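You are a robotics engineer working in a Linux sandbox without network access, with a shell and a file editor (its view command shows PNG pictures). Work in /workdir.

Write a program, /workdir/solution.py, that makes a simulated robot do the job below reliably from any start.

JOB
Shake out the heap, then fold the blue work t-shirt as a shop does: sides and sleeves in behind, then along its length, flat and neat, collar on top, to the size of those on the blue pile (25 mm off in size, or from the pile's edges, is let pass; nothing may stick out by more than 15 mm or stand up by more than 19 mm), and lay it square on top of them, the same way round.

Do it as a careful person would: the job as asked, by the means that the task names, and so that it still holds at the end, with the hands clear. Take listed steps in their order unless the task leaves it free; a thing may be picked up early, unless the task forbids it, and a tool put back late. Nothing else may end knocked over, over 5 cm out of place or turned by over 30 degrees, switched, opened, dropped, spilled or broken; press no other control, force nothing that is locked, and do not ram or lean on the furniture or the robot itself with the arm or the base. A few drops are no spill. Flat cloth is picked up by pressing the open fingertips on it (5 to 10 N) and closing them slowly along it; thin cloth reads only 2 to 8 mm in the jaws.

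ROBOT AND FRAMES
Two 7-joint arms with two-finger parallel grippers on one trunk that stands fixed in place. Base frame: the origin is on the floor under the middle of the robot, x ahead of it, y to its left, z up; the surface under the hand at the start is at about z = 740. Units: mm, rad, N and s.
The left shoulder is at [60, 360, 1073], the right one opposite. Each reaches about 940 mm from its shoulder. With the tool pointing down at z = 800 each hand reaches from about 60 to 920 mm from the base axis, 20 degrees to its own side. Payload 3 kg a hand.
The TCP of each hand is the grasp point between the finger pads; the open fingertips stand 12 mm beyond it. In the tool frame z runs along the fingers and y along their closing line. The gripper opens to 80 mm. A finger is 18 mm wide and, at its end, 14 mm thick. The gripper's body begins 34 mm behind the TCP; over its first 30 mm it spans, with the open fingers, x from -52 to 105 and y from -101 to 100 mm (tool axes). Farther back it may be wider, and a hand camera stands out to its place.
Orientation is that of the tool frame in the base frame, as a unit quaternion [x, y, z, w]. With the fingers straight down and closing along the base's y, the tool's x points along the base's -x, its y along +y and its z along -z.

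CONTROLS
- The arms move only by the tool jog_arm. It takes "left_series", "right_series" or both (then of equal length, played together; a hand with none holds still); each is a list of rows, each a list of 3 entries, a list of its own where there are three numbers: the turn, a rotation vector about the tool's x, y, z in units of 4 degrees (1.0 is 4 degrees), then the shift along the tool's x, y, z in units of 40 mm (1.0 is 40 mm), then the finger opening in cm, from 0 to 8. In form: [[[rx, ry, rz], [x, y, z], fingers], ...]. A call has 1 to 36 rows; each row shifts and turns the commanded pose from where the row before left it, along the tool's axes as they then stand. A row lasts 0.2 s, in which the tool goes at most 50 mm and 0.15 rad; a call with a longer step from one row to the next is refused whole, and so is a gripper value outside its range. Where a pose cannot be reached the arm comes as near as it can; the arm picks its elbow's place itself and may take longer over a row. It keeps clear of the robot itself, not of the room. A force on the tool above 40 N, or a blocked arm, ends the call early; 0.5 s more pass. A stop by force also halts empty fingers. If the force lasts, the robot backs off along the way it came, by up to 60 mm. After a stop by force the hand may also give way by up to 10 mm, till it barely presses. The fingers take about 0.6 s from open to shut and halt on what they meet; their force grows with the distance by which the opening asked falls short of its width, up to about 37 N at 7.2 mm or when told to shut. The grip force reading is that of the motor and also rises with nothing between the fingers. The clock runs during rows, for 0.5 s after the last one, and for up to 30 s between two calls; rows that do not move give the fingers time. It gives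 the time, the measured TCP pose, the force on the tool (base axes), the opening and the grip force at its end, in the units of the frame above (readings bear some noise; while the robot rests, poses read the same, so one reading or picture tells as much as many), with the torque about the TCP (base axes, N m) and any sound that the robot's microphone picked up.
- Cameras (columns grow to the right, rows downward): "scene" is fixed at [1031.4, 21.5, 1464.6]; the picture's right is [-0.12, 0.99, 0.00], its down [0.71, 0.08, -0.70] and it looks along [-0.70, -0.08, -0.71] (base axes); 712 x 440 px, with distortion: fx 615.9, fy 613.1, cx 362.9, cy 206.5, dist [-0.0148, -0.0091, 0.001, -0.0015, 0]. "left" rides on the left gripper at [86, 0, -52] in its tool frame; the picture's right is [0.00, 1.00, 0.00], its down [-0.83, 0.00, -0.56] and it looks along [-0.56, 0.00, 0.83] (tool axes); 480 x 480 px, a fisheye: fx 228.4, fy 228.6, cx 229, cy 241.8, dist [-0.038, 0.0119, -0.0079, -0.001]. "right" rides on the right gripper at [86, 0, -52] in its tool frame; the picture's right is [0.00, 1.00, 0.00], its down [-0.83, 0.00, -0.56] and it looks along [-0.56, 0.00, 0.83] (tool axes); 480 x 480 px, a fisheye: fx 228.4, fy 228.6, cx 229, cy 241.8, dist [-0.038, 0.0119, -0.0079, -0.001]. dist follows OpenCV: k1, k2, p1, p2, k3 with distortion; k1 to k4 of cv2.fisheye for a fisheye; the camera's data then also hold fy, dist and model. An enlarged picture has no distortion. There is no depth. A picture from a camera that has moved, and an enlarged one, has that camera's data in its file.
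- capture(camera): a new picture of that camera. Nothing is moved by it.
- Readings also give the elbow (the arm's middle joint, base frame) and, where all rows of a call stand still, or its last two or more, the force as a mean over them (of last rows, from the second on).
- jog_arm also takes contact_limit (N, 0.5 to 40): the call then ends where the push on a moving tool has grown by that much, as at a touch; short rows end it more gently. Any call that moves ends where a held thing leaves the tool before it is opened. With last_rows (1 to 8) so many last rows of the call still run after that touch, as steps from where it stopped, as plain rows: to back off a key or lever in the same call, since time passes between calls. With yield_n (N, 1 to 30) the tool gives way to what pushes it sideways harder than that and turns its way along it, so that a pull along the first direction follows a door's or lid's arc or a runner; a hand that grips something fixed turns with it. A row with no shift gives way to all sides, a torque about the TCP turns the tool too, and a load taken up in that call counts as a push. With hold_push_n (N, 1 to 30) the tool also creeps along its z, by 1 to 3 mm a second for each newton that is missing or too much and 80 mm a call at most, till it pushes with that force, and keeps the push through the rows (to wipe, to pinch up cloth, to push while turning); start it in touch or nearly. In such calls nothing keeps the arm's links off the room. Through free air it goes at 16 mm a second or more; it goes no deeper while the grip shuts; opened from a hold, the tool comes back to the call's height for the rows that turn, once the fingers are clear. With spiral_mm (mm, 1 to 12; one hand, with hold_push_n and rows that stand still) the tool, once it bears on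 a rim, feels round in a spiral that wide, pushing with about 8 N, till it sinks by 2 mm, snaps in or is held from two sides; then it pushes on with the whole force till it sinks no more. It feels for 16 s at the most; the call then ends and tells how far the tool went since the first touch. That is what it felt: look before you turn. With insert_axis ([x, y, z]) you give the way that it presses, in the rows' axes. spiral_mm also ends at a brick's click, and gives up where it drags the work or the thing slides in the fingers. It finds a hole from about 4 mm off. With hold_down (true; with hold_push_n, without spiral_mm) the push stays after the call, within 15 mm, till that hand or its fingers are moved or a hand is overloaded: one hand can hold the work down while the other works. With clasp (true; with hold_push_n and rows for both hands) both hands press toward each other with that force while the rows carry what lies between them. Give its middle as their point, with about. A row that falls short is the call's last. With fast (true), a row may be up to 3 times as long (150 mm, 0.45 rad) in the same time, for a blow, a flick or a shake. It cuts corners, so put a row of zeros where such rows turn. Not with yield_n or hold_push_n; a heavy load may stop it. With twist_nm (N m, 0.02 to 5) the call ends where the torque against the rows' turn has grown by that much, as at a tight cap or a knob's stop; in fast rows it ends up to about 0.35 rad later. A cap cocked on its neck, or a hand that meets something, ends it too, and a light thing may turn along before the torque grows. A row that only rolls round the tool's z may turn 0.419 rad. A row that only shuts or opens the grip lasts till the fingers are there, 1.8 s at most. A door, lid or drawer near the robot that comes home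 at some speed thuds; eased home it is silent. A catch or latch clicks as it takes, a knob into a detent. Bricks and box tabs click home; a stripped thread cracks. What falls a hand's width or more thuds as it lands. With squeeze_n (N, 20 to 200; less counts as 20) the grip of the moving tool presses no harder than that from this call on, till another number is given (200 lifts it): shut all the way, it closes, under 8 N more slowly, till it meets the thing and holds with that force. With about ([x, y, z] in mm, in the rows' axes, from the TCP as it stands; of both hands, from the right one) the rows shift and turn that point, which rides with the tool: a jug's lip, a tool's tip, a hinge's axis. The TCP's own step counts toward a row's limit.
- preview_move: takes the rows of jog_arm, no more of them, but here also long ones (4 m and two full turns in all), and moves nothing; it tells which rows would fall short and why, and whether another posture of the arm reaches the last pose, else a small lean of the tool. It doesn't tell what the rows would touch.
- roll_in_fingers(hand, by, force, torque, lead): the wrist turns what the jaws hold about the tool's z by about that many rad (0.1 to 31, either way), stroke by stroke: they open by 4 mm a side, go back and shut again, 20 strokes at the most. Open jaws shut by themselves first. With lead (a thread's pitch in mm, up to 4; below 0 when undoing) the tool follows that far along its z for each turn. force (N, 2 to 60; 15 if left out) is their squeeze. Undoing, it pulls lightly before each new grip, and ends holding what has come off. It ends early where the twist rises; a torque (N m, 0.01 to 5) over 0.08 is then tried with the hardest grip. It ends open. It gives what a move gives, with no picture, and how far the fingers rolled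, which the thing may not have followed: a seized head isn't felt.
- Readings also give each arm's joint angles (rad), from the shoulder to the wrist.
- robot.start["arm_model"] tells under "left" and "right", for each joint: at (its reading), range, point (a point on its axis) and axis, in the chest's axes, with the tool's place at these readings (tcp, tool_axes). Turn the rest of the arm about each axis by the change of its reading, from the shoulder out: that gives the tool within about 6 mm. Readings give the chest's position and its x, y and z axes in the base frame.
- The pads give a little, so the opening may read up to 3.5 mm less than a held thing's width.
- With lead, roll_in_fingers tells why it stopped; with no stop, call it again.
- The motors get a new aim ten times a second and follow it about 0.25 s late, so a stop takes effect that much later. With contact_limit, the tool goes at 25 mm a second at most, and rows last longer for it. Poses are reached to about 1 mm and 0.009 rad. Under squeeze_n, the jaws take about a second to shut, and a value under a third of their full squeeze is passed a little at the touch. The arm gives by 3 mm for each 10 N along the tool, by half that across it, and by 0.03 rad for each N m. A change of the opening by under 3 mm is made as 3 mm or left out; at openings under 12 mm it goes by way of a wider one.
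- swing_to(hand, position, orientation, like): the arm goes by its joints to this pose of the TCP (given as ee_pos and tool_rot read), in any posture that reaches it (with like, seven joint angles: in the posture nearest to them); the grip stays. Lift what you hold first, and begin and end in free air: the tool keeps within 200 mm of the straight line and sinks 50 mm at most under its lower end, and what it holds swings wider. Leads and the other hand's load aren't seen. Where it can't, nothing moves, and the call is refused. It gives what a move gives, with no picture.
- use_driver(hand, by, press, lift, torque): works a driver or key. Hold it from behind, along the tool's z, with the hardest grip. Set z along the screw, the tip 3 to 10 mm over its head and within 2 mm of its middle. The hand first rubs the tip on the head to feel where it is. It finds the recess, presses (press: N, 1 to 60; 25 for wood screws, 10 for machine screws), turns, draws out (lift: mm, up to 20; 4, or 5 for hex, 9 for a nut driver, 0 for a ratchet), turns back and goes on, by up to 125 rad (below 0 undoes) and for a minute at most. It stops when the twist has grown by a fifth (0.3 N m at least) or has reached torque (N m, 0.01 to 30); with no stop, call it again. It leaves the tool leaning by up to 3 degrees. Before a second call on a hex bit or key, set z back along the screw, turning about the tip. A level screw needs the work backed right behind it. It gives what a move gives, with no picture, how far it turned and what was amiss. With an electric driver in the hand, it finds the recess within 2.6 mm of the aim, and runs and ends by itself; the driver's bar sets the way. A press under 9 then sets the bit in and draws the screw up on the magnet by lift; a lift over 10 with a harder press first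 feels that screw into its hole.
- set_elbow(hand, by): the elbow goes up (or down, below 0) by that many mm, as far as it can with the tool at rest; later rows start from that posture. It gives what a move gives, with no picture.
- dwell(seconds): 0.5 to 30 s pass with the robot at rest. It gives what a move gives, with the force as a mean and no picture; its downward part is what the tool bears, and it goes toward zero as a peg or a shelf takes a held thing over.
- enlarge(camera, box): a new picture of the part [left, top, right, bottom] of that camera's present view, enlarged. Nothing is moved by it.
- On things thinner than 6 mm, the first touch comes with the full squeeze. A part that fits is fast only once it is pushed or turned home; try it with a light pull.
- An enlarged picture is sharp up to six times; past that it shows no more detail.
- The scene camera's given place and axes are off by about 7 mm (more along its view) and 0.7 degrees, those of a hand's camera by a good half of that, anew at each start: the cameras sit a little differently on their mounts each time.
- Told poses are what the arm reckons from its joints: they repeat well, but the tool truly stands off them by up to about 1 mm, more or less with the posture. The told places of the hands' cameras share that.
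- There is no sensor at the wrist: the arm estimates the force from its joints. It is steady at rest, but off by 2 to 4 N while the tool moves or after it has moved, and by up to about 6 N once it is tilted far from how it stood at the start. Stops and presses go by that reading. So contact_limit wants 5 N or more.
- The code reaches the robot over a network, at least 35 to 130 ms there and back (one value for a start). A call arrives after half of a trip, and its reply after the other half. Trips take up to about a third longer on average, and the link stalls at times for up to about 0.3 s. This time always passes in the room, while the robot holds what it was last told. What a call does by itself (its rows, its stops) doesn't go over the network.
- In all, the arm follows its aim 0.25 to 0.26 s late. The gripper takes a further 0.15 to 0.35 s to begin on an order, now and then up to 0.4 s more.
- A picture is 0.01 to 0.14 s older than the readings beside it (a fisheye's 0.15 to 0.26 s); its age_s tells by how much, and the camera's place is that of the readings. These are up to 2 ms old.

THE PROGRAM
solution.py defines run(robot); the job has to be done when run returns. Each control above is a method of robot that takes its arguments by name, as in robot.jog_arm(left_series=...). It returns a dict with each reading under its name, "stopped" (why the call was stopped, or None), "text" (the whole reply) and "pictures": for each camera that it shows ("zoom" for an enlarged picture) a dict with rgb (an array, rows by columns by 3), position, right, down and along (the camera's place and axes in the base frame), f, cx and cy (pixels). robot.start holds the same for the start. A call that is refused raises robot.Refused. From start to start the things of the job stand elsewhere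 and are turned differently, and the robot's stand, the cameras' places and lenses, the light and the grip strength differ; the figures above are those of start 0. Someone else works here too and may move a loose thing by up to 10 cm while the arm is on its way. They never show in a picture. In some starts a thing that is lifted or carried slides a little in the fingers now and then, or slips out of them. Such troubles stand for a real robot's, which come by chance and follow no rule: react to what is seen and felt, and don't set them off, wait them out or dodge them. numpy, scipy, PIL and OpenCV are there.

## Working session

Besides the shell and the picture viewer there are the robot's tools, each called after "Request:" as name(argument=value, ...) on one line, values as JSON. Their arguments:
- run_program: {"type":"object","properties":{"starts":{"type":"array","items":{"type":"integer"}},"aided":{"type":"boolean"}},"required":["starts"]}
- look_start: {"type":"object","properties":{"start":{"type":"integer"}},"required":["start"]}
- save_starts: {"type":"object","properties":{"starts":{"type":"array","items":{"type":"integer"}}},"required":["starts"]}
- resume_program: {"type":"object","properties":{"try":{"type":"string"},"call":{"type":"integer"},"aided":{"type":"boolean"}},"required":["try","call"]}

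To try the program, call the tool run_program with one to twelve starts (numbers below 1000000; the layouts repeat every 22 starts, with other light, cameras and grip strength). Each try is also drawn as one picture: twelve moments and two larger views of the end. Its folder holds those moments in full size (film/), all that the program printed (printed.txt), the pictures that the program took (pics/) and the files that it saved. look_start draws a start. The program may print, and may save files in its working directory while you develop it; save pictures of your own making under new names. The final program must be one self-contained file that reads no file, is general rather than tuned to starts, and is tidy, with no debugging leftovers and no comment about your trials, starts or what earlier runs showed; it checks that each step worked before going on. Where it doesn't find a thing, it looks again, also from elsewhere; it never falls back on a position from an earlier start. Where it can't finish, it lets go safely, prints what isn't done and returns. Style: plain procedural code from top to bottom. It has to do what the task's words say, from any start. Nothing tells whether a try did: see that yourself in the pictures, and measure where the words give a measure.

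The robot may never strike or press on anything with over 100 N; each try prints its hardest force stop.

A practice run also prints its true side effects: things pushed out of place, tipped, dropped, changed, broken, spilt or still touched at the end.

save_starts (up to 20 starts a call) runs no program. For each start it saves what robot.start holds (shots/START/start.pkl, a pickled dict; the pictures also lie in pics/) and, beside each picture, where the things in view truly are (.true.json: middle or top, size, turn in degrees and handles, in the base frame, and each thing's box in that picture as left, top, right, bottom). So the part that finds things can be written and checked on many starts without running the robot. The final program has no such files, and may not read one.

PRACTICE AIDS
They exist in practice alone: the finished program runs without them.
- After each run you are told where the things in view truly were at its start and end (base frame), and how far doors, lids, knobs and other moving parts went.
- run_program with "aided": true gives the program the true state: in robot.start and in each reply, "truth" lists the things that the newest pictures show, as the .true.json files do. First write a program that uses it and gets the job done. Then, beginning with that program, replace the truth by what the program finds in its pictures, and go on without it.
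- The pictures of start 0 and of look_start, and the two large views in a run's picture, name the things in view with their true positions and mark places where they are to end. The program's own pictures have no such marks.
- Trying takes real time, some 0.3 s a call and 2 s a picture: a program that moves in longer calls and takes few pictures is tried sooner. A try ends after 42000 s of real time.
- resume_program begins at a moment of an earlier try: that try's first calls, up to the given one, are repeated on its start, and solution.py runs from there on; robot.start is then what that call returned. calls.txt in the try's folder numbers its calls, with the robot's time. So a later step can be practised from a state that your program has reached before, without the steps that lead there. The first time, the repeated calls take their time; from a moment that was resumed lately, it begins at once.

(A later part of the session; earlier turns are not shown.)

```bash
cd /workdir && cat src/b_survey.py && cat src/z_dbg.py && cat build.sh
```

```text
# ---------------------------------------------------------------- the table and the pile

PILE_TOP, BOARD_EDGE = 47.0, 160.0      # the pile's height, and half the width of the board under it


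def woodiness(rgb):
    soft = cv2.GaussianBlur(rgb.astype(np.float32), (0, 0), 1.0)
    return (soft[..., 1] - soft[..., 2]) / (soft[..., 1] + soft[..., 2] + 12)


def table_in(picture, spot):
    """The cells that have the colour of the table top at the spot."""
    view = from_above(picture, 0)[0]
    tone, light = woodiness(view), cv2.GaussianBlur(view[..., 1], (0, 0), 1.5)
    here = np.linalg.norm(XY - spot, axis=-1) < 60
    return largest(tidy((tone > 0.6 * np.median(tone[here])) & (light > 0.45 * np.median(light[here])), 5))


def pile_in(picture, spot, height):
    """The middle, the yaw and the (length, width) of the blue pile near the spot, if all of it is in view."""
    view, seen = from_above(picture, height - 6)
    mask = largest(tidy((blueness(view) > 0.25) & seen & (np.abs(XY[..., 1] - spot[1]) < 330)
                        & (XY[..., 1] < state["pile_bound"]), 5))
    if mask.sum() * CELL ** 2 < 50000:
        return None
    rim, share = rim_of(mask, seen)
    if share < 0.9:
        return None
    yaw = near_angle(cv2.minAreaRect(rim.astype(np.float32))[2], 0, 90)
    along, across = turned(rim - rim.mean(0), -yaw).T
    edges = [(np.abs(along) < 0.36 * np.ptp(along)) & (side * across > 0.4 * np.ptp(across)) for side in (-1, 1)]
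    if min(edge.sum() for edge in edges) < 20:
        return None
    yaw = np.mean([near_angle(heading(fit_line(rim[edge])[1]), yaw, 180) for edge in edges])
    along, across = turned(rim, -yaw).T
    sides = [np.percentile(across[edge], share) for edge, share in zip(edges, (15, 85))]
    ends = np.percentile(along, [1, 99.8])
    dbg_img("pile", view, mask)
    return turned([ends.mean(), np.mean(sides)], yaw), float(yaw), vec(np.ptp(ends), np.ptp(sides)) + CELL


def find_pile(spot, height=PILE_TOP):
    """Looks for the pile until it is seen from straight above."""
    for offset in ((0, 0), (0, -150), (0, 150), (120, 0)):
        aim = spot + offset
        for _ in range(3):
            pile = pile_in(look(height + 290, right=aim)["right"], aim, height)
            if pile is None:
                break
            if np.linalg.norm(pile[0] - aim) < 50:
                dbg("pile", centre=pile[0], yaw=pile[1], size=pile[2], true=thing("folded") + thing("board"))
                return pile
            aim = pile[0]
    raise Setback("the pile was not found")


def calibrate(**spots):
    """Finds how far each camera sits off its told place, from how the view shifts when the hand turns."""
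    looks = [(look(300, outward, **spots), {h: measured(h)[1].as_matrix()[:2, :2] for h in spots}) for outward in (90, 0)]
    for hand, spot in spots.items():
        grid = at_height(spot + np.moveaxis(np.mgrid[-170:170, -170:170], 0, -1).astype(float), 35)
        first, second = (blueness(sample(pictures[hand], grid)[0]) for pictures, _ in looks)
        match = cv2.matchTemplate(second, first[30:-30, 30:-30], cv2.TM_CCOEFF_NORMED)
        shift = np.array(np.unravel_index(np.argmax(match), match.shape)) - 30
        offset = np.linalg.solve(looks[0][1][hand] - looks[1][1][hand], shift)
        dbg("calibrate", hand=hand, match=float(match.max()) * 100, offset=offset)
        if match.max() > 0.9 and np.linalg.norm(offset) < 18:
            state["camera_offset"][hand][:2] += offset


def survey():
    """Finds the table's near and left edges, and the pile."""
    pictures = look(390, left=(420, 120), right=(470, -720))
    pile = pile_in(pictures["right"], (450, -720), PILE_TOP)
    centre = find_pile(vec(480, -720))[0] if pile is None else pile[0]
    view, seen = from_above(pictures["left"], 30)
    heap = largest(tidy((blueness(view) > 0.2) & seen & (XY[..., 1] > centre[1] + 250)))
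    calibrate(right=centre, **({"left": XY[heap].mean(0).astype(float)} if heap.any() else {}))
    centre, yaw, size = find_pile(centre)
    state.update(pile=centre, pile_yaw=yaw, pile_size=size, breadth=size[1] - 6)
    mark_pile(centre, yaw)
    wood = table_in(pictures["right"], vec(centre[0] - 60, state["pile_left"] + 120))
    columns = np.nonzero((XY[0, :, 1] < -250) & (XY[0, :, 1] > -900) & wood.any(0))[0]
    require(len(columns) > 50, "the table's near edge was not found")
    state["near"] = float(np.percentile([XY[wood[:, c], c, 0].min() for c in columns], 30))
    wood = table_in(pictures["left"], vec(centre[0] - 120, max(state["pile_left"] + 120, -380)))
    rows = np.nonzero((abs(XY[:, 0, 0] - state["near"] - 120) < 110) & wood.any(1))[0]
    require(len(rows) > 30, "the table's left end was not found")
    state["left"] = float(np.percentile([XY[r, wood[r], 1].max() for r in rows], 75))
    dbg("survey", near=state["near"], left=state["left"], pile_left=state["pile_left"])


def mark_pile(centre, yaw):
    """Notes how far to the left the pile stands, so that it is not taken for the shirt."""
    length, breadth = state["pile_size"]
    state["pile_left"] = centre[1] + breadth / 2 + length / 2 * abs(np.sin(np.radians(yaw))) + 22


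# ---------------------------------------------------------------- the shirt's shape

# One side of the flat shirt, from the collar to the side seam: (out from the middle, up from the hem).
SIDE = np.array([(74, 665), (94, 649), (205, 610), (290, 567), (362, 510), (278, 396), (230, 405), (230, 300)], float)
HALF_BODY, LENGTH = 230.0, 678.0


def side_points(sign):
    lengths = np.r_[0, np.cumsum(np.linalg.norm(np.diff(SIDE, axis=0), axis=1))]
    along = np.arange(0, lengths[-1], 10.0)
    return np.stack([sign * np.interp(along, lengths, SIDE[:, 0]), np.interp(along, lengths, SIDE[:, 1])], -1)


def on_table(fit, points):
    """Where points of the flat shirt lie; a fit is the middle of the hem and the heading of the collar."""
    return fit[:2] + turned(points, fit[2] - 90)


def fit_side(rim, sign, expected, spread=50):
    """Lays the shoulder and sleeve over the rim; sign is 1 for the side to the right, looking to the collar.

    Gives the fit and its mean miss in mm."""
    blank = np.ones(MAP_SHAPE, np.uint8)
    blank[np.round((MAP_X - rim[:, 0]) / CELL).astype(int), np.round((MAP_Y - rim[:, 1]) / CELL).astype(int)] = 0
    distance = CELL * cv2.distanceTransform(blank, cv2.DIST_L2, 5)

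    def misses(points):
        cells = [(MAP_X - points[..., 0]) / CELL, (MAP_Y - points[..., 1]) / CELL]
        return np.minimum(ndimage.map_coordinates(distance, cells, order=1, cval=30), 30)

    model, armpit = side_points(sign), SIDE[6] * [sign, 1]
    trials = []
    for angle in np.arange(expected - spread, expected + spread + 1, 3.0):
        origins = rim[::4] - turned(armpit, angle - 90)
        scores = misses(origins[:, None] + turned(model[::2], angle - 90)).mean(1)
        trials.append((scores.min(), *origins[np.argmin(scores)], angle))
    centre = model.mean(0)

    def as_fit(p):
        return np.r_[p[:2] - turned(centre, p[2] - 90), p[2]]

    first = np.array(min(trials)[1:])
    first[:2] = on_table(first, centre)
    best = optimize.minimize(lambda p: misses(on_table(as_fit(p), model)).mean(), first, method="Nelder-Mead",
                             options={"initial_simplex": first + np.vstack([np.zeros(3), np.diag([5, 5, 2])]),
                                      "xatol": 0.2, "fatol": 0.02})
    return as_fit(best.x), float(best.fun)


def fit_line(points):
    """A point on the straight edge that most of the points lie on, and its direction."""
    dx, dy, x, y = cv2.fitLine(points.astype(np.float32), cv2.DIST_HUBER, 3, 0.01, 0.01).ravel()
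    return vec(x, y), vec(dx, dy)


def corner_of(rim, way):
    scores = rim @ unit(way)
    return rim[scores > scores.max() - 2].mean(0)


def look_along(middle, height=4.0):
    """A view of the whole shirt, its cells and its rim; each half is as the nearer hand sees it."""
    pictures = look(left=middle + [-30, 185], right=middle + [-5, -170])
    (left_view, left_mask, left_rim), (view, mask, rim) = (shirt_in(pictures[hand], height) for hand in HANDS)
    left_half = XY[..., 1] > middle[1]
    return (np.where(left_half[..., None], left_view, view), np.where(left_half, left_mask, mask),
            np.vstack([left_rim[left_rim[:, 1] > middle[1]], rim[rim[:, 1] <= middle[1]]]))


def shows_print(view, mask):
    """Whether the light print on the chest is to be seen."""
    inner = cv2.erode(mask.astype(np.uint8), np.ones((13, 13))) > 0
    red = cv2.GaussianBlur(view[..., 0].astype(np.float32), (0, 0), 0.8)[inner]
    area = (red > 1.6 * np.median(red) + 12).sum() * CELL ** 2
    dbg("print", area=float(area))
    return area > 300
import time, pickle
DBG={"t0":time.time(),"n":0,"k":0,"until":200,"force":22,"speed":120}
def log(*a):
    with open("log.txt","a") as f: print(*a,file=f)
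def truth():
    for t in state["reply"].get("truth", []):
        if t["name"].startswith("blue work"): DBG["truth"]=t
    return DBG.get("truth")
def thing(name):
    return [(ints(t["centre"]),t["yaw"]+90) for t in state["reply"].get("truth",[]) if name in t["name"]]
def ints(v): return np.round(np.asarray(v,float)).astype(int).tolist()
def dbg_keep(pictures):
    DBG["k"]+=1; pickle.dump((pictures,{k:v for k,v in state.items() if k not in ("robot","reply")},state["reply"].get("truth")),open(f"k{DBG['k']:02d}.pkl","wb"))
def dbg_reply(paths):
    r=state["reply"]; s=f"   jog t={r['time']:.1f} rows={len(next(iter(paths.values())))}"
    for h in paths:
        p,R=state["pose"][h]; q,Q=measured(h)
        s+=f" | {h[0]} {ints(q)} err={ints(q-p)} {np.degrees((R.inv()*Q).magnitude()):.1f}deg F={ints(r[h+'_force'])} w={width(h)} q={np.round(r[h+'_joint angles'],1).tolist()}"
    extra=[l for l in r["text"].split("\n") if l and not l.startswith(("time","left_","right_","chest","left joints","right joints")) and "so far" not in l]
    log(s, "!! "+r["stopped"] if r["stopped"] else "", *["!! "+e for e in extra if e!=r["stopped"]])
def dbg(tag,*cams, **kw):
    r=state["reply"]; t=truth()
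    log(f"[{tag}] t={r['time']:.1f} wall={time.time()-DBG['t0']:.0f}", *[f"{k}={np.round(np.asarray(v,float),1).tolist() if isinstance(v,(np.ndarray,float,np.floating)) else v}" for k,v in kw.items()], *([ "own",ints(t["own_corners"]),"neck",ints(t["neck"]),"top",t["top_z"],"open",t["lies_open"]] if t else []))
    for c in cams: dbg_img(tag.split()[-1]+"_"+c, state["robot"].capture(camera=c)["pictures"][c]["rgb"])
def dbg_setback(e):
    import traceback
    if not isinstance(e,Setback): log("!! "+traceback.format_exc())
    dbg("!! setback "+str(e)[:150]+" setback","scene")
def dbg_result():
    t=truth(); T=[x for x in state["reply"].get("truth",[]) if "folded blue" in x["name"] and x["centre"][2]>770]
    if t and T and state["on_pile"]:
        c,y=np.array(T[0]["centre"][:2]),T[0]["yaw"]+90; L=lambda p: ints(turned(np.array(p)[...,:2]-c,-y))
        log(f"[TRUE] t={state['reply']['time']:.1f} top={t['top_z']-787} centre={L(t['centre'])} corners={L(t['corners'])} hem/cuffs={L(t['own_corners'])} neck={L(t['neck'])}")
def dbg_scan(P,c,yaw,h,outline,printed,col):
    DBG["s"]=DBG.get("s",0)+1; pickle.dump((P,c,state["reply"].get("truth"),yaw),open(f"views_pile{DBG['s']}.pkl","wb"))
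    h=h-PILE_TOP; im=cv2.applyColorMap(np.clip(h/55*255,0,255).astype('u1'),cv2.COLORMAP_JET); im[~outline]//=4
    im=cv2.resize(im,None,fx=2,fy=2,interpolation=0); col=cv2.resize(np.clip(col[...,::-1]*1.3,0,255).astype('u1'),None,fx=2,fy=2,interpolation=cv2.INTER_CUBIC)
    for r in range(10,231,15):
        for k in range(10,201,15):
            if outline[r,k]: cv2.putText(im,str(int(h[r,k])),(2*k-8,2*r+4),0,0.4,(0,0,0),1)
    im[cv2.resize(printed.astype('u1'),None,fx=2,fy=2,interpolation=0)>0]=255
    for i in (im,col): cv2.rectangle(i,(61,56),(341,406),(255,255,255),1)
    cv2.imwrite(f"scan{DBG['s']}.png",np.vstack([col,im]))
def dbg_img(tag,rgb,mask=None,pts=(),lines=()):
    im=np.ascontiguousarray(rgb[...,::-1]); DBG["n"]+=1
    px=lambda p:(int(round((MAP_Y-p[1])/CELL)),int(round((MAP_X-p[0])/CELL)))
    if mask is not None: cv2.drawContours(im,cv2.findContours(mask.astype("u1"),cv2.RETR_EXTERNAL,cv2.CHAIN_APPROX_NONE)[0],-1,(0,255,0),1)
    for p in pts: cv2.circle(im,px(p),3,(0,0,255),-1)
    for l in lines: cv2.polylines(im,[np.array([px(p) for p in l])],False,(0,255,255),1)
    cv2.imwrite(f"d{DBG['n']:02d}_{tag}.png",im)
#!/bin/bash
cat src/[a-x]_*.py src/z_dbg.py exp.py > solution.py && python3 -m py_compile solution.py && date
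```

```bash
cd /workdir && cat src/c_unfold.py
```

```text
# ---------------------------------------------------------------- shaking out

def within_grasp(points):
    """Which points lie on the table where the right hand can pinch."""
    x, y = np.moveaxis(points, -1, 0)
    return ((x > max(state["near"] + 15, 295)) & (y < state["left"] - 5) & (y > state["pile_left"] + 25)
            & (reach("right", points) < 830))


def find_end():
    """The end of the shirt that stands out most, or that was last laid free, and the way that it points."""
    middle = vec(state["near"] + 260, state["left"] - 190)
    for offset in ((0, 0), (0, -250), (150, 0), (-120, 100)):
        try:
            view, mask, rim = shirt_in(look(330, right=middle + offset - [20, 0])["right"], 8)
            break
        except Setback:
            continue
    else:
        raise Setback("the shirt was not found")
    seen_from, middle = middle + offset, XY[mask].mean(0)
    if np.linalg.norm(middle - seen_from) > 90:
        view, mask, rim = shirt_in(look(330, right=np.minimum(middle - [10, 0], [640, 150]))["right"], 8)
    points = XY[mask].astype(float)
    require(within_grasp(points).any(), "the shirt is out of reach")
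    scores = np.linalg.norm(points - (points.mean(0) if state["away_from"] is None else state["away_from"]), axis=1)
    end, outward = tip_of(points, scores - 1e4 * ~within_grasp(points))
    dbg_img("heap", view, mask, [end]); dbg("heap", area=len(points) * CELL ** 2, end=end)
    return end, outward


def take_end():
    """Pinches an end of the shirt with the right hand, once a close look shows that it is still there."""
    move(500, left=[(None, None, max(place("left")[2], 300)), (450, 480, 300, -60, 0, 80, 0)])
    for _ in range(2):
        end, outward = find_end()
        yaw = np.clip(near_angle(heading(-outward), 70), -60, 200)
        move(500, rest=1, **hover(60, 160, right=(end - 22 * outward, yaw, 0, 0)))
        view, mask, rim = shirt_in(capture("right"), 8)
        misses = np.linalg.norm(rim - end, axis=1)
        dbg_img("close", view, mask, [end]); dbg("close", off=misses.min())
        if misses.min() < 14 and mask[np.linalg.norm(XY - end + 22 * outward, axis=-1) < 6].all():
            break
        end = rim[np.argmin(misses)]        # an end that stands up is nearer in than it looks from above
    state["away_from"] = None
    pinch(60, 16, 144, feel=7, right=(end - 22 * outward, yaw, 0, 0))


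def hold_by_diagonal():
    """Shakes the shirt out from one end and takes the end that then hangs lowest in the left hand."""
    take_end()
    x, left = max(state["near"] + 170, 500), state["left"]
    y = min(left - 170, 40)
    rows = route(520, right=[(x, y - 50, 340, 20, 0), (x, y, 890, 40)])
    rows = route(700, 1, rows, right=[(x, y, 790), (x, y, 890)] * 2)
    carry(route(300, 2, rows, right=(x, left - 130, 790)))
    dbg("hang")
    carry(route(300, 1, right=[(x, left - 150, 720), (x, left - 450, 560, 60), (x, left - 690, 470, 80)],
                left=[(None,), (None,), (x + 60, left - 110, 290, -60, -12)]))
    view, mask, _ = shirt_in(capture("left"), 5)
    points = XY[mask].astype(float)
    end, outward = tip_of(points, points[:, 1])
    dbg_img("tail", view, mask, [end]); dbg("tail", end=end, out=outward)
    require(end[1] > left - 315, "the shirt was not taken by an end")
    require(end[0] > state["near"] + 20 and end[1] < left, "the shirt's end did not come to lie on the table")
    pinch(50, 6, feel=4, left=(end - 20 * outward, np.clip(near_angle(heading(-outward), -90), -150, -30), 0, 0))


def hold_by_side():
    """Drags the diagonal over the table, so that a shoulder lies flat, and moves the right hand to it.

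    Gives whether the shoulder lay face up."""
    x, y = max(state["near"] + 60, 330) + 330, state["left"] + 10
    rows = route(450, 2, left=[(x - 80, place("left")[1] + 120, 290, -90, 0), (x, y, 550, -90, 25)],
                 right=[(x - 80, y - 680, 550, 80), (x, y - 645, 550, 90, 25)])
    carry(route(350, 0, rows, left=[(x, y, 470), (x - 300, y, 220, -90, 10), (x - 310, y - 30, 220)],
                right=[(x, y - 645, 470), (x - 300, y - 645, 220, 90, 10), (x - 330, y - 590, 60, 90, 0)]))
    let_go(55, 150, right=(0, 0))
    state["away_from"] = vec(-3000, y - 320)    # from here on the farthest tip is the one to begin anew with
    view, mask, rim = shirt_in(look(290, right=(x - 70, y - 370))["right"])
    fit, miss = fit_side(rim, -1, -48, 18)
    spot = on_table(fit, (-138, 615))
    dbg_img("third", view, mask, [spot], [on_table(fit, side_points(-1))]); dbg("third", fit=fit, miss=miss)
    if miss > 10 or np.linalg.norm(fit[:2] - [x - 588, y - 68]) > 75 or not within_grasp(spot):
        carry(route(300, left=(x - 310, y - 50, 50)))
        raise Setback("no shoulder came to lie flat")
    pinch(50, 2, right=(spot, near_angle(fit[2] + 180, 120), 0, 0))
    return shows_print(view, mask)


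def tauten():
    """Draws the hands apart until the cloth between them begins to pull."""
    for _ in range(3):
        pull = (state["reply"]["right_force"][1] - state["reply"]["left_force"][1]) / 2
        dbg("span", span=place("left")[1] - place("right")[1], pull=pull)
        if pull > 2.5:
            break
        carry(route(80, right=place("right") - [0, 15, 0]))
    return place("left")[1] - place("right")[1] - 5


def lay_sideways(span, yaw):
    """Hangs the shirt from its side, shakes it and drags it down onto the table toward the robot.

    A span of None is felt for; the yaw is that of the right hand. Gives the middle of the shirt."""
    end = max(state["near"] + 25, 320)
    far = min(end + 540, 885, state["near"] + 535)      # short of the shelf on the wall
    y = min(state["left"] - 45, (state["left"] + state["pile_left"] + 640) / 2)
    x = end + 240

    def both(x, height, spread):
        return {"left": (x, y, height, -90, 0), "right": (x, y - spread, height, yaw, 0)}

    if span is None:
        carry(through(450, 0, None, both(x, 400, 440), both(x, 600, 545)))
        span, rows = tauten(), None
    else:
        rows = through(350, 0, None, both(x + 30, 300, span), both(x, 600, span))
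    rows = through(700, 1, rows, *[both(x, 510, span), both(x, 600, span)] * 2)
    rows = through(300, 1, rows, both(far - 60, 540, span), both(far, 515, span))
    carry(through(250, 0, rows, both(far - 10, (far - end) / 1.12, span), both(end, 14 if yaw < 0 else 30, span)))
    dbg("laid")
    let_go(left=(0, 20 if yaw < 0 else 0), right=(0, -25))
    return vec(end + 230, y - 310)


def hold_by_fold_line(view, rim):
    """Takes the shirt at both ends of the line on which its far side is to be folded."""
    fit, miss = fit_side(rim, -1, -90, 30)
    up = turned([1, 0], fit[2])
    out = turned(up, 90)
    line = state["breadth"] / 2 + 5
    shoulder = on_table(fit, (11 - line, np.interp(line - 11, *SIDE[:3].T) - 17))
    corner = corner_of(rim, out - up)
    edge = rim[(np.abs((rim - corner) @ out + HALF_BODY - line) < 12) & ((rim - corner) @ up < 120)]
    dbg_img("open", view, None, [shoulder, corner], [on_table(fit, side_points(-1))]); dbg("open", fit=fit, miss=miss, corner=turned(corner - fit[:2], 90 - fit[2]))
    require(miss < 12 and len(edge) and np.linalg.norm(corner - on_table(fit, (-HALF_BODY, 0))) < 110,
            "the shirt did not come to lie open")
    hem = edge.mean(0) + 15 * up
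    yaw = heading(shoulder - hem)
    dbg("line", span=np.linalg.norm(shoulder - hem))
    require(550 < np.linalg.norm(shoulder - hem) < 645, "the shirt does not lie flat")
    pinch(50, 2, least=2.7, left=(hem, yaw, 0, 0), right=(shoulder, yaw, 0, 0))     # both front and back
    return max(np.linalg.norm(shoulder - hem), 608)


def spread_face_down():
    """From the heap to the shirt lying face down, collar to the right, with its near side folded in."""
    hold_by_diagonal()
    face_up = hold_by_side()
    view, mask, rim = look_along(lay_sideways(None, 90))
    for _ in range(2 if face_up else 1):    # each laying turns the shirt over
        view, mask, rim = look_along(lay_sideways(hold_by_fold_line(view, rim), -90))
    require(not shows_print(view, mask), "the shirt lies face up")
    return view, rim
```

```bash
cd /workdir && cat src/d_fold.py src/e_pile.py
```

```text
# ---------------------------------------------------------------- folding

def crease_of(rim):
    """The near edge of the shirt: a point on it, the way to the collar and the way across."""
    near = [rim[np.abs(rim[:, 1] - y) < 5] for y in np.arange(rim[:, 1].min() + 70, rim[:, 1].max() - 40, 10)]
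    edge = [points[np.argmin(points[:, 0])] for points in near if (points[:, 0] < rim[:, 0].min() + 130).any()]
    require(len(edge) > max(10, 0.4 * len(near)), "the shirt's near edge is not in view")
    point, up = fit_line(np.array(edge))
    up = -up * np.sign(up[1])
    require(abs(heading(up) + 90) < 12, "the shirt lies askew")
    return point, up, turned(up, 90)


def fold_far_side(view, rim):
    """Folds the far side and its sleeve over the back of the shirt; gives the middle of the strip."""
    fit, miss = fit_side(rim, -1, -90, 30)
    crease, up, out = crease_of(rim)
    breadth = state["breadth"]
    corner = corner_of(rim, out - up) + 14 * (up - out)
    sleeve = on_table(fit, (-338, 503))
    sleeve -= np.clip(reach("right", sleeve) - 770, 0, 40) * out
    dbg_img("facedown", view, None, [sleeve, corner, crease], [on_table(fit, side_points(-1))]); dbg("facedown", fit=fit, miss=miss, hemwidth=(corner - crease) @ out + 14, armpit=(on_table(fit, SIDE[6] * [-1, 1]) - crease) @ out, crease=crease, up=heading(up))
    require(miss < 12 and abs((corner - crease) @ out + 14 - HALF_BODY - breadth / 2) < 45,
            "the near side was not folded in straight")
    pinch(45, 2, left=(corner, heading(up), 0, 0), right=(sleeve, heading(-up), 0, 0))
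    goals = {}
    for hand, spot, spare in (("left", corner, 30), ("right", sleeve, 45)):
        start = (spot - crease) @ out
        end = 2 * breadth - start + spare   # the fingers gather some cloth, and the fold takes some
        rise = (start - end) / 2
        goals[hand] = [(*(spot + share * (end - start) * out), height) for share, height in
                       ((0.2, 0.55 * rise), (0.5, 0.85 * rise), (0.8, 0.55 * rise + 8), (1, 18))]
    carry(route(220, **goals))
    let_go(24, left=-35 * out, right=-35 * out)
    state["away_from"] = None
    return vec(crease[0] + breadth / 2, (rim[:, 1].min() + rim[:, 1].max()) / 2)


def strip_frame(rim):
    """The frame of a folded strip, its rim as (along, across) in that frame, and its two sides from hem to collar."""
    crease, up, out = crease_of(rim)
    along, across = (rim - crease) @ up, (rim - crease) @ out
    stations = np.linspace(along.min() + 30, along.max() - 65, 8)
    cuts = [across[np.abs(along - station) < 10] for station in stations]
    require(all(len(cut) for cut in cuts), "the shirt's sides are not in view")
    return (crease, up, out), along, across, np.array([(cut.min(), cut.max()) for cut in cuts])


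def fold_length(middle, collar_y):
    """Draws the strip by its hem until the collar is at collar_y, and lays the hem over onto the shoulders."""
    view, _, rim = look_along(middle + [45, 0], 7)
    (crease, up, out), along, across, sides = strip_frame(rim)
    widths = np.ptp(sides, axis=1)
    length, breadth = state["pile_size"][0], state["breadth"]
    dbg_img("strip", view); dbg("strip", widths=widths, length=np.ptp(along), crease=crease, up=heading(up))
    require(np.abs(widths - breadth).max() < 35 and abs(np.ptp(along) - LENGTH) < 40,
            "the sides were not folded in straight")
    spots, half = {}, max(widths[0] / 2 - 23, 107)
    for hand, offset, pitch in (("right", -half, NEAR_PITCH), ("left", half, FAR_PITCH)):
        side = sides[0].mean() + offset
        edge = along[np.abs(across - side) < 8].min()
        spots[hand] = (crease + side * out + (edge + 15) * up, heading(out), pitch, -6)
    span = np.linalg.norm(spots["left"][0] - spots["right"][0])
    start = (spots["left"][0] + spots["right"][0]) / 2
    x = max((crease + along.max() * up + sides[-1].mean() * out)[0], state["near"] + breadth / 2)

    def both(xy, height, yaw=0.0, roll=0.0):
        return in_line("right", "left", span, xy, height, yaw, roll)

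    untwist("left", hover(50, 200, left=spots["left"])["left"], -1.2)       # out of the right arm's way
    untwist("right", state["goal"]["right"])
    pinch(50, 5, **spots)
    limit = SHOULDER["right"][1] + np.sqrt(800 ** 2 - (x - span / 2 - SHOULDER["right"][0]) ** 2)
    y = min(collar_y + 440, limit)
    height = 330 + collar_y + 440 - y
    carry(through(250, 1, None, both(start, 40, heading(out)), both((start + [x, y]) / 2, 0.6 * height),
                  both(vec(x, y), height)))
    for _ in range(3):
        view, mask, rim = shirt_in(capture("right"), 8)
        short = collar_y - rim[:, 1].min()
        dbg_img("drawn", view, mask); dbg("drawn", short=short, y=y, height=height)
        if short < 8 or height > 440:
            break
        step = min(short, limit - y)
        y, height = y + step, min(height + short - step, 450)
        carry(through(200, 1, None, both(vec(x, y), height)))
    top = collar_y - short
    carry(through(250, 1, None, both(vec(x, top + length + 10), 270), both(vec(x, top + 230), 190)))
    view, mask, rim = shirt_in(capture("right"), 3)
    tip = rim[:, 1].min()
    side = rim[(np.abs(rim[:, 1] - tip - 125) < 50) & (rim[:, 0] < x - 70), 0]
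    require(len(side) > 20 and abs(tip - top) < 50, "the shoulders were not found")
    x = np.median(side) + widths[-3:].mean() / 2
    neck = min(rim[np.abs(rim[:, 0] - x) < 15, 1].min(), tip + 30)
    end, back = vec(x, neck + 55), vec(0, 1)
    dbg_img("aim", view, mask, [end]); dbg("aim", end=end, x=x, tip=tip, top=top, neckrim=neck)
    carry(through(160, 0, None, both(end + 70 * back, 120, 0, 5), both(end + 15 * back, 55, -1, 10),
                  both(end, 24, -2, 13)))
    let_go(30, left=-45 * back, right=-45 * back)
    dbg("folded")
    move(500, left=place("left") + [0, 60, 80], right=place("right") + [30, -130, 60])
    return end + 80 * back


def measure_packet(middle):
    """The spots on the shoulders of the folded shirt, its yaw and the y of its collar."""
    move(500, right=(560, -480, 300, 0, 0, 80, 0))
    view, mask, rim = shirt_in(look(300, left=middle)["left"], 14)
    (crease, up, out), along, across, sides = strip_frame(rim)
    size = vec(np.ptp(along), np.median(np.ptp(sides, axis=1)))
    dbg_img("packet", view, mask); dbg("packet", size=size, widths=np.ptp(sides, axis=1), mids=sides.mean(1), up=heading(up))
    droop = np.clip(rim[:, 1].min() + state["pile_size"][0] - state["left"], 0, 35)     # over the table's end
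    require((np.abs(size - state["pile_size"]) < [28 + droop, 28]).all(), "the folded shirt has the wrong size")
    spots = {}
    for hand, offset in (("left", -107), ("right", 107)):
        side = np.median(sides.mean(1)) + offset
        spots[hand] = crease + side * out + (along[np.abs(across - side) < 6].max() - 32) * up
    dbg("ends", left=spots["left"], right=spots["right"])
    return spots, heading(out), rim[:, 1].min()


# ---------------------------------------------------------------- onto the pile

def laying_reach(centre, yaw):
    """How far the left hand has to reach to lay the shirt on a pile that stands so."""
    return reach("left", centre + turned([125, 110], yaw))


def pile_station(collar_y):
    """The middle and yaw that bring the pile beside a folded shirt with its collar there.

    A pushed board slides square to its edge, so it can go along an arc and come back the same way."""
    home, home_yaw, breadth = state["pile"], state["pile_yaw"], state["pile_size"][1]
    options = []
    for bend in range(-12, 23, 2):
        centre = home
        for _ in range(3):
            corners = vec(0, breadth) + max(state["near"], 300) - centre[0]
            y = collar_y - breadth / 2 - 75 - np.max(corners * np.tan(np.radians(home_yaw + bend)))
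            centre = vec(home[0] - (y - home[1]) * np.tan(np.radians(home_yaw + bend / 2)), y)
        nearest = min((centre + turned([-175, side], home_yaw + bend))[0] for side in (-110, 110))
        cost = laying_reach(centre, home_yaw + bend) + 3 * max(300 - nearest, 0) + abs(bend)
        options.append((cost, centre, home_yaw + bend))
    return min(options, key=lambda option: option[0])[1:]


def collar_station():
    """Where the folded shirt's collar has to lie for the left hand to reach over the pile beside it."""
    last = min(state["left"] + 60 - state["pile_size"][0], -70)
    return next((y for y in np.arange(-180, last, 5) if laying_reach(*pile_station(y)) < 815), last)


def find_board(height):
    """The middle and yaw of the pile as it stands now."""
    centre, yaw, _ = find_pile(state["pile"], height)
    state.update(pile=centre, pile_yaw=yaw)
    mark_pile(centre, yaw)
    return centre, yaw


def push_board(goal, side, pitch, height):
    """Pushes the board by its left (side 1) or right (side -1) edge along an arc; gives the pile's middle and yaw."""
    centre, yaw = find_board(height)
    for _ in range(4):
        distance = side * (centre - goal) @ turned([0, 1], yaw)
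        if distance < 12:
            break
        bend = np.clip(2 * (heading(side * (centre - goal)) - 90 - yaw), -distance / 11, distance / 11)
        distance /= np.cos(np.radians(bend / 2))
        path = []
        for share, gap in [(0, 30)] + [(share, 4) for share in np.linspace(0, 1, 7)] + [(1, 35)]:
            middle = centre - turned([0, side * share * distance], yaw + share * bend / 2)
            spots = middle + turned([(-along, side * (BOARD_EDGE + gap)) for along in range(0, 121, 5)], yaw + share * bend)
            spot = spots[np.argmin(np.maximum(reach("right", spots), 772))]
            path.append((*spot, 3.7, yaw + share * bend - 90 * side, pitch, 80, 0))
        above = (*path[0][:2], height + 110, *path[0][3:])
        untwist("right", above, max(side, 0))
        move(500, right=above)
        with suppress(Setback):     # the next look tells how far the board went
            move(200, right=(None, None, 18))
            play(route(100, right=path[0]), contact_limit=20)
            state["pile"] = goal
            for step in path[1:]:
                take_up("right")    # keeps the fingertips level with the thin board
                play(route(80 if step is path[1] else 130, right=step))
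        move(300, right=(None, None, height + 130))
        centre, yaw = find_board(height)
    dbg_result(); dbg("pushed", off=centre - goal, yaw=yaw)
    require(np.linalg.norm(centre - goal) < (40 if side > 0 else 60), "the board did not go where it was pushed")
    return centre, yaw


def take_shoulders(middle):
    """Lifts the folded shirt by its shoulders together with the hem; gives where it was taken, the span and the yaw."""
    for roll in (10, 6, 4):     # the less roll, the sooner the finger over the hem bears on it
        spots, yaw, _ = measure_packet(middle)
        move(500, left=(420, 200, 300, 0, 0, 80, 0))
        pinch(78, 7, 110, left=(spots["left"], yaw, NEAR_PITCH, roll), right=(spots["right"], yaw, FAR_PITCH, roll))
        start, span = (spots["left"] + spots["right"]) / 2, np.linalg.norm(spots["left"] - spots["right"])
        back = turned([0, 1], yaw)
        play(through(200, 1, None, in_line("left", "right", span, start + 20 * back, 100, yaw)))
        dbg("lifted")
        if min(width(hand) for hand in HANDS) > 5.3:    # a shoulder alone is thinner
            return start, span, yaw
        play(through(150, 0, None, in_line("left", "right", span, start - 5 * back, 16, yaw, 11)))
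        let_go(40, left=-30 * back, right=-30 * back)
    raise Setback("the fingers did not catch both halves of the shirt")


def lay_on_pile(start, span, yaw, centre, pile_yaw):
    """Turns the front of the held shirt to the robot and lays it away over the pile."""
    back, up, across = turned([0, 1], yaw), turned([1, 0], pile_yaw), pile_yaw - 90

    def both(xy, height, yaw, roll=0.0):
        return in_line("left", "right", span, xy, height, yaw, roll)

    state["on_pile"] = True
    fold = centre + turned([-state["pile_size"][0] / 2 - 8, 2], pile_yaw)
    hang = LENGTH / 2 - 76      # less the collar and the part that the fingers have gathered
    clear = hang + PILE_TOP + 45
    carry(through(200, 1, None, both(start + 80 * back, 230, yaw - 10), both(start + 120 * back, clear, yaw - 35),
                  both((start + fold) / 2 + [0, 40], clear, across + 15), both(fold - 15 * up, clear, across)))
    dbg("over")
    end = fold + (hang + 34) * up
    carry(through(120, 0, None, both(fold - 15 * up, PILE_TOP + hang + 20, across),
                  both(fold + 0.33 * hang * up, PILE_TOP + 0.92 * hang, across),
                  both(fold + 0.66 * hang * up, PILE_TOP + 0.66 * hang, across), both(end - 45 * up, PILE_TOP + 105, across, -5),
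                  both(end - 12 * up, PILE_TOP + 45, across, -10), both(end, PILE_TOP + 14, across, -15)))
    dbg("down")
    let_go(30, 120, left=45 * up, right=45 * up)
    move(500, left=(480, 250, 330, 0, 0, 80, 0))
```

```bash
cd /workdir && cat src/f_run.py
```

```text
# ---------------------------------------------------------------- smoothing and checking

ON_PILE = CELL * np.moveaxis(np.mgrid[115:-116:-1, 100:-101:-1], 0, -1)     # (along, across) from the pile's middle
INNER = (np.abs(ON_PILE - [9, 0]) < [147, 122]).all(-1)
FLANKS = (np.abs(np.abs(ON_PILE) - [0, 88]) < [120, 22]).all(-1)


def agreement(pictures, points):
    """How well the grain of the cloth matches between the pictures at these points; -1 where one shows no cloth."""
    grains, empty = [], False
    for picture in pictures:
        rgb, seen = sample(picture, points)
        light = np.log(rgb.sum(2, dtype=np.float32) + 20)
        grain = cv2.GaussianBlur(light, (0, 0), 0.8) - cv2.GaussianBlur(light, (0, 0), 3, sigmaY=0.8)
        grain = np.clip(grain, -0.05, 0.05) * cv2.erode(seen.astype(np.uint8), np.ones((15, 15)))
        grains.append(grain / (np.sqrt(cv2.GaussianBlur(grain ** 2, (0, 0), 4)) + 0.002))
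        empty = empty | seen & ~rgb.any(2)
    count = np.count_nonzero(grains, 0)
    pairs = np.sum(grains, 0) ** 2 - np.sum(np.square(grains), 0)
    return np.where(empty, -1, cv2.GaussianBlur(pairs / np.maximum(count * (count - 1), 6), (0, 0), 6))


def scan_pile(centre, yaw):
    """The heights of the pile's top, the cells of its outline and those of its print, from six close views."""
    pictures = []
    for offset in ((-75, 95), (-60, 10), (-85, -100), (70, -85), (85, -20), (60, 90)):
        picture = look(250, right=centre + turned(offset, yaw))["right"]
        cloth = tidy(ndimage.binary_closing(blueness(picture["rgb"]) > 0.2, iterations=6), 5)
        pictures.append(dict(picture, rgb=picture["rgb"] * cloth[..., None], raw=picture["rgb"]))
    xy, levels = centre + turned(ON_PILE, yaw), PILE_TOP + np.arange(-24, 74, 2.0)
    scores = np.array([agreement(pictures, at_height(xy, level)) for level in levels])
    heights = ndimage.grey_opening(ndimage.median_filter(levels[np.argmax(scores, 0)], 11), 9)
    outline = largest(scores[np.searchsorted(levels, np.median(heights[INNER]) - 8)] > -1)
    views, seen = map(np.array, zip(*(sample(picture, np.dstack([xy, TABLE + heights])) for picture in pictures)))
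    red = views[..., 0].sum(0) / np.maximum(seen.sum(0), 1)
    printed = (red > 1.6 * np.median(red[INNER]) + 12) & (np.abs(ON_PILE) < [100, 118]).all(-1)
    dbg_scan(pictures, centre, yaw, heights, outline, printed, views.sum(0) / np.maximum(seen.sum(0), 1)[..., None])
    return heights, outline, printed


def print_line(printed, across):
    """How far along the pile the line of the print runs, so far out from the middle."""
    points = ON_PILE[printed]
    require(len(points) * CELL ** 2 > 500, "the topmost shirt does not lie face up")
    return np.polyval(np.polyfit(points[:, 1], points[:, 0], 1), across)


def tug(spot, distance, yaw):
    """Strokes the cloth at the spot on the pile toward the collar."""
    move(500, right=[(*spot, PILE_TOP + 80, yaw, 0, 14, 0), (None, None, PILE_TOP + 35)])
    move(90, right=(None, None, PILE_TOP + 16))
    press(["right"], 5, [14] * 5, [measured("right")[1].inv().apply([*turned([distance / 5, 0], yaw), 0])] * 5)
    move(200, right=(None, None, PILE_TOP + 80))


def pat(centre, yaw, heights, collar):
    """Pats the shirt down where it stands highest, and brushes the tips of the collar outward."""
    left_over, spots = np.where(INNER, heights, 0), []
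    while left_over.max() > 20 and len(spots) < 14:
        spot = np.clip(ON_PILE.reshape(-1, 2)[np.argmax(left_over)], [-150, -95], [130, 95])
        spots.append((spot, max(9, 0.5 * left_over.max() - 7), 0))
        left_over[(np.abs(ON_PILE - spot) < [36, 62]).all(-1)] = 0
    spots = sorted(spots, key=lambda s: heading(s[0]) % 360) + [(vec(collar - 35, side), 19, 45) for side in (-76, 76)]
    high, rows = PILE_TOP + heights[INNER].max() + 22, None
    move(500, right=(*(centre + turned(spots[0][0], yaw)), high + 30, yaw, 0, 30, 0))
    for spot, low, brush in spots:
        rows = route(220, 0, rows, right=(*(centre + turned(spot, yaw)), high))
        rows = route(130, 1, rows, right=[(None, None, PILE_TOP + low),
                                          (*(centre + turned(spot + [brush, 0], yaw)), PILE_TOP + low - 0.27 * brush)])
        rows = route(160, 0, rows, right=(None, None, high))
    with suppress(Setback):     # a lump that does not give shows in the next scan
        play(rows)
    move(300, right=(None, None, high + 60))


def smooth_out(centre, yaw, bare):
    """Draws the shoulders out and pats the shirt flat, then compares it with the scan of the bare pile."""
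    base, sides = np.median(bare[0][INNER]) + 6, vec(-100, 100)
    for rounds in range(5):
        heights, outline, printed = scan_pile(centre, yaw)
        top, shorts = heights[INNER].max() - base, print_line(bare[2], sides) - print_line(printed, sides)
        dbg("smooth", base=base, top=top, median=np.median(heights[INNER]) - base, shorts=shorts, shift=ON_PILE[printed].mean(0) - ON_PILE[bare[2]].mean(0), box=np.r_[ON_PILE[outline].min(0), ON_PILE[outline].max(0)]); dbg_result()
        require(top < 66, "the shirt is bunched up")
        if rounds == 4 or rounds and top < 27 + 3 * rounds and shorts.max() < 14:
            break
        for side, short in zip(sides, shorts):
            if short > 14 and rounds < 3:
                tug(centre + turned([print_line(printed, side) + 100, side], yaw), min(0.7 * short - 4 + 6 * rounds, 45), yaw)
        pat(centre, yaw, heights - base, print_line(printed, 0) + 160)
    shirt, pile = ON_PILE[outline], ON_PILE[bare[1]]
    require(heights[INNER].max() - np.median(heights[INNER]) < 19, "the shirt does not lie flat on the pile")
    require(np.percentile(heights[FLANKS], 10) > np.median(heights[INNER]) - 9, "the shirt's lower half has slipped")
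    require(np.abs([shirt.min(0) - pile.min(0), shirt.max(0) - pile.max(0), shorts]).max() < 25,
            "the shirt does not lie square on the pile")


# ---------------------------------------------------------------- the job

def trail(hand):
    """Lifts the shirt with one hand and trails it down over the table, so that its lowest end lies free."""
    left = state["left"] - 125
    right = left if state["board_moved"] else max(state["left"] - 500, state["pile_left"] + 140)
    start, end = (min(left, 40), right) if hand == "right" else (max(right, -200), left)
    near, far = max(state["near"] + 130, 420), state["near"] + 390
    carry(route(350, **{hand: [(None, None, max(place(hand)[2], 450)), (near, start, 700, 0, 0, 0, 0),
                               (far, end, 300), (far - 60, end, 90)]}))
    state.update(away_from=vec(far - 30, end), on_pile=False)


def put_down():
    """Lays down whatever the hands hold, lets go and draws them clear."""
    for hand in HANDS:
        take_up(hand)
    with suppress(Setback):
        for hand, other in (HANDS, HANDS[::-1]):
            if holds(hand) and place(hand)[2] > 120:
                let_go(60, 10, **{other: (0, 0)})
                park(other)
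                trail(hand)
    with suppress(Setback):
        let_go(60, 60, left=(0, 0), right=(0, 0))
    for hand in sorted(HANDS, key=lambda h: place(h)[0]):
        with suppress(Setback):
            park(hand)


def return_board():
    """Pushes the board back to where it stood."""
    if state["board_moved"]:
        push_board(state["home"], 1, 9, PILE_TOP + 20 * state["on_pile"])
        state.update(board_moved=False, pile_bound=0.0)


def clear_pile():
    """Takes the shirt from on or beside the pile and lays it well clear of the board."""
    if state["on_pile"]:
        centre, yaw = state["pile"], state["pile_yaw"]
        heights = scan_pile(centre, yaw)[0] - np.median(state["bare"][0][INNER])
        heights[(np.abs(ON_PILE) > [100, 85]).any(-1)] = 0
        dbg("!! clearing", top=heights.max())
        if heights.max() > 12:
            spot = centre + turned(ON_PILE.reshape(-1, 2)[np.argmax(heights)], yaw)
            pinch(70, PILE_TOP + heights.max() / 2, 150, feel=7, right=(spot, yaw, 0, 0))
    if not holds("right"):
        take_end()
    trail("right")
    put_down()


def fold_onto_pile():
    """Does the whole job once, from the shirt as it lies."""
    if state["board_moved"]:
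        clear_pile()
        return_board()
    middle = fold_length(fold_far_side(*spread_face_down()), collar_station())
    collar_y = measure_packet(middle)[2]
    state["pile_bound"] = collar_y - 15
    move(500, left=(480, 300, 330, 0, 0, 80, 0))
    state.setdefault("home", find_board(PILE_TOP)[0])
    state["board_moved"] = True
    centre, pile_yaw = push_board(pile_station(min(collar_y, -60))[0], -1, 4, PILE_TOP)
    state["bare"] = scan_pile(centre, pile_yaw)
    lay_on_pile(*take_shoulders(middle), centre, pile_yaw)
    smooth_out(centre, pile_yaw, state["bare"])


def keep_trying(step, tries, until=np.inf):
    """Repeats a step until it works, within so many tries and that time; gives what went wrong last, if anything."""
    for _ in range(tries):
        try:
            step()
            return None
        except (Setback, ValueError, IndexError, cv2.error) as setback:
            problem = str(setback)
            print("Setback:", problem)
            dbg_setback(setback)
            put_down()
        if state["reply"]["time"] > until:
            break
    return problem


def run(robot):
    begin(robot)
    problem = keep_trying(survey, 3) or keep_trying(fold_onto_pile, 20, DBG["until"])
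    if problem:
        print("Not done: the shirt does not lie neatly folded on the pile;", problem)
    problem = keep_trying(return_board, 3)
    if problem:
        print("Not done: the pile's board is not back in its place;", problem)
    for hand in HANDS:
        with suppress(Setback):
            park(hand)
    dbg("end")
```

```bash
cd /workdir && cat ed.py && cat sm.sh && cat fin.py && grep -h "third\]" runs/03[0-8]_*/log.txt | awk '{print $4,$5,$6,$7}' | head -80
```

```text
def sub(p,*pairs):
    s=open(p).read()
    for a,b in pairs:
        assert s.count(a)==1,(p,a,s.count(a)); s=s.replace(a,b)
    open(p,'w').write(s)
def cut(p,a,b,new=''):
    s=open(p).read(); i=s.index(a); j=s.index(b,i) if b else len(s); open(p,'w').write(s[:i]+new+s[j:])
#!/bin/bash
# sm.sh NNN starts...
r=$1; shift
for s in "$@"; do echo "== $s"; grep -hE "^\[(TRUE|smooth|packet|tail|third|strip|facedown|!!)|!!" runs/${r}_start$s/log.txt | sed -e 's/ own .*//; s/, /,/g; s/ wall=[0-9]*//; s/ mids=[^ ]*//; s/ crease=[^ ]*//; s/\([0-9]\)\.[0-9]\([],]\)/\1\2/g; s/ q=[^ ]*//g' | awk '/^\[packet/{if(p++%2==0)next} {print}' | cut -c1-230; done
import cv2,glob,sys,numpy as np
fs=[sorted(glob.glob(f'runs/{sys.argv[1]}_start{s}/scan*.png'),key=lambda f:int(f.split('scan')[1][:-4]))[-1] for s in sys.argv[2:]]
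cv2.imwrite('m.png',np.hstack([cv2.imread(f)[:,25:-25] for f in fs]))
fit=[58.6, 127.0, -46.0] miss=5.9
fit=[140.0, 166.9, -46.4] miss=4.0
fit=[92.1, 175.6, -47.4] miss=6.7
fit=[138.2, 111.6, -46.4] miss=3.8
fit=[130.9, 218.0, -46.8] miss=4.2
fit=[128.1, 175.0, -45.1] miss=5.5
fit=[107.6, 41.2, -43.7] miss=5.1
fit=[72.8, 127.3, -45.6] miss=5.4
fit=[35.5, 146.6, -43.3] miss=7.6
fit=[184.1, 188.8, -46.7] miss=6.0
fit=[61.3, 174.4, -46.9] miss=6.1
fit=[57.4, 136.6, -46.1] miss=6.6
fit=[186.5, 125.2, -46.7] miss=4.7
fit=[59.1, 112.1, -44.6] miss=5.3
fit=[100.7, 49.4, -43.5] miss=4.6
fit=[50.5, 155.8, -44.0] miss=7.4
fit=[82.9, 68.5, -46.8] miss=7.6
fit=[70.9, 182.2, -47.7] miss=5.9
fit=[40.8, 49.3, -44.3] miss=5.1
fit=[48.7, 164.5, -43.2] miss=6.2
fit=[44.1, 178.9, -44.3] miss=6.3
fit=[191.6, 225.9, -48.2] miss=3.3
fit=[167.0, 380.8, -62.3] miss=17.6
fit=[69.1, 124.9, -44.6] miss=6.7
fit=[234.4, 293.8, -78.7] miss=15.4
fit=[45.3, -204.7, -7.5] miss=8.7
fit=[40.8, 130.5, -38.9] miss=5.2
fit=[82.6, 176.4, -46.5] miss=4.7
fit=[148.3, 377.7, -67.9] miss=19.7
fit=[14.1, 122.8, -34.0] miss=5.5
fit=[23.6, 151.0, -37.9] miss=6.3
fit=[7.7, 170.3, -38.5] miss=5.7
fit=[8.1, 170.6, -37.2] miss=6.2
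fit=[81.0, 140.5, -42.8] miss=3.8
fit=[142.7, 29.8, -46.6] miss=5.3
fit=[272.2, 197.5, -76.9] miss=15.7
fit=[173.7, -21.7, -47.3] miss=5.2
fit=[59.6, 189.5, -45.6] miss=4.8
fit=[321.9, 475.9, -93.9] miss=11.0
fit=[97.7, 180.0, -45.0] miss=5.0
fit=[122.7, 113.9, -45.5] miss=6.3
fit=[692.7, 285.4, -121.2] miss=11.3
fit=[157.8, 90.0, -42.6] miss=3.4
fit=[113.8, 430.6, -65.6] miss=16.3
fit=[359.6, 425.7, -84.9] miss=14.2
fit=[150.3, 202.5, -43.6] miss=2.6
fit=[129.5, 138.8, -21.9] miss=14.6
fit=[165.3, 346.2, -73.6] miss=13.2
fit=[85.0, 4.1, -26.7] miss=11.3
fit=[105.0, 193.1, -27.7] miss=18.3
fit=[358.1, 349.5, -87.7] miss=14.3
fit=[170.7, 209.6, -45.6] miss=6.7
fit=[137.9, 373.4, -49.9] miss=15.3
fit=[313.8, 402.0, -73.4] miss=16.0
fit=[198.8, 221.2, -44.1] miss=8.6
fit=[221.2, 485.8, -69.0] miss=17.5
fit=[421.0, 404.3, -77.6] miss=18.6
fit=[211.3, 193.8, -43.2] miss=4.2
```

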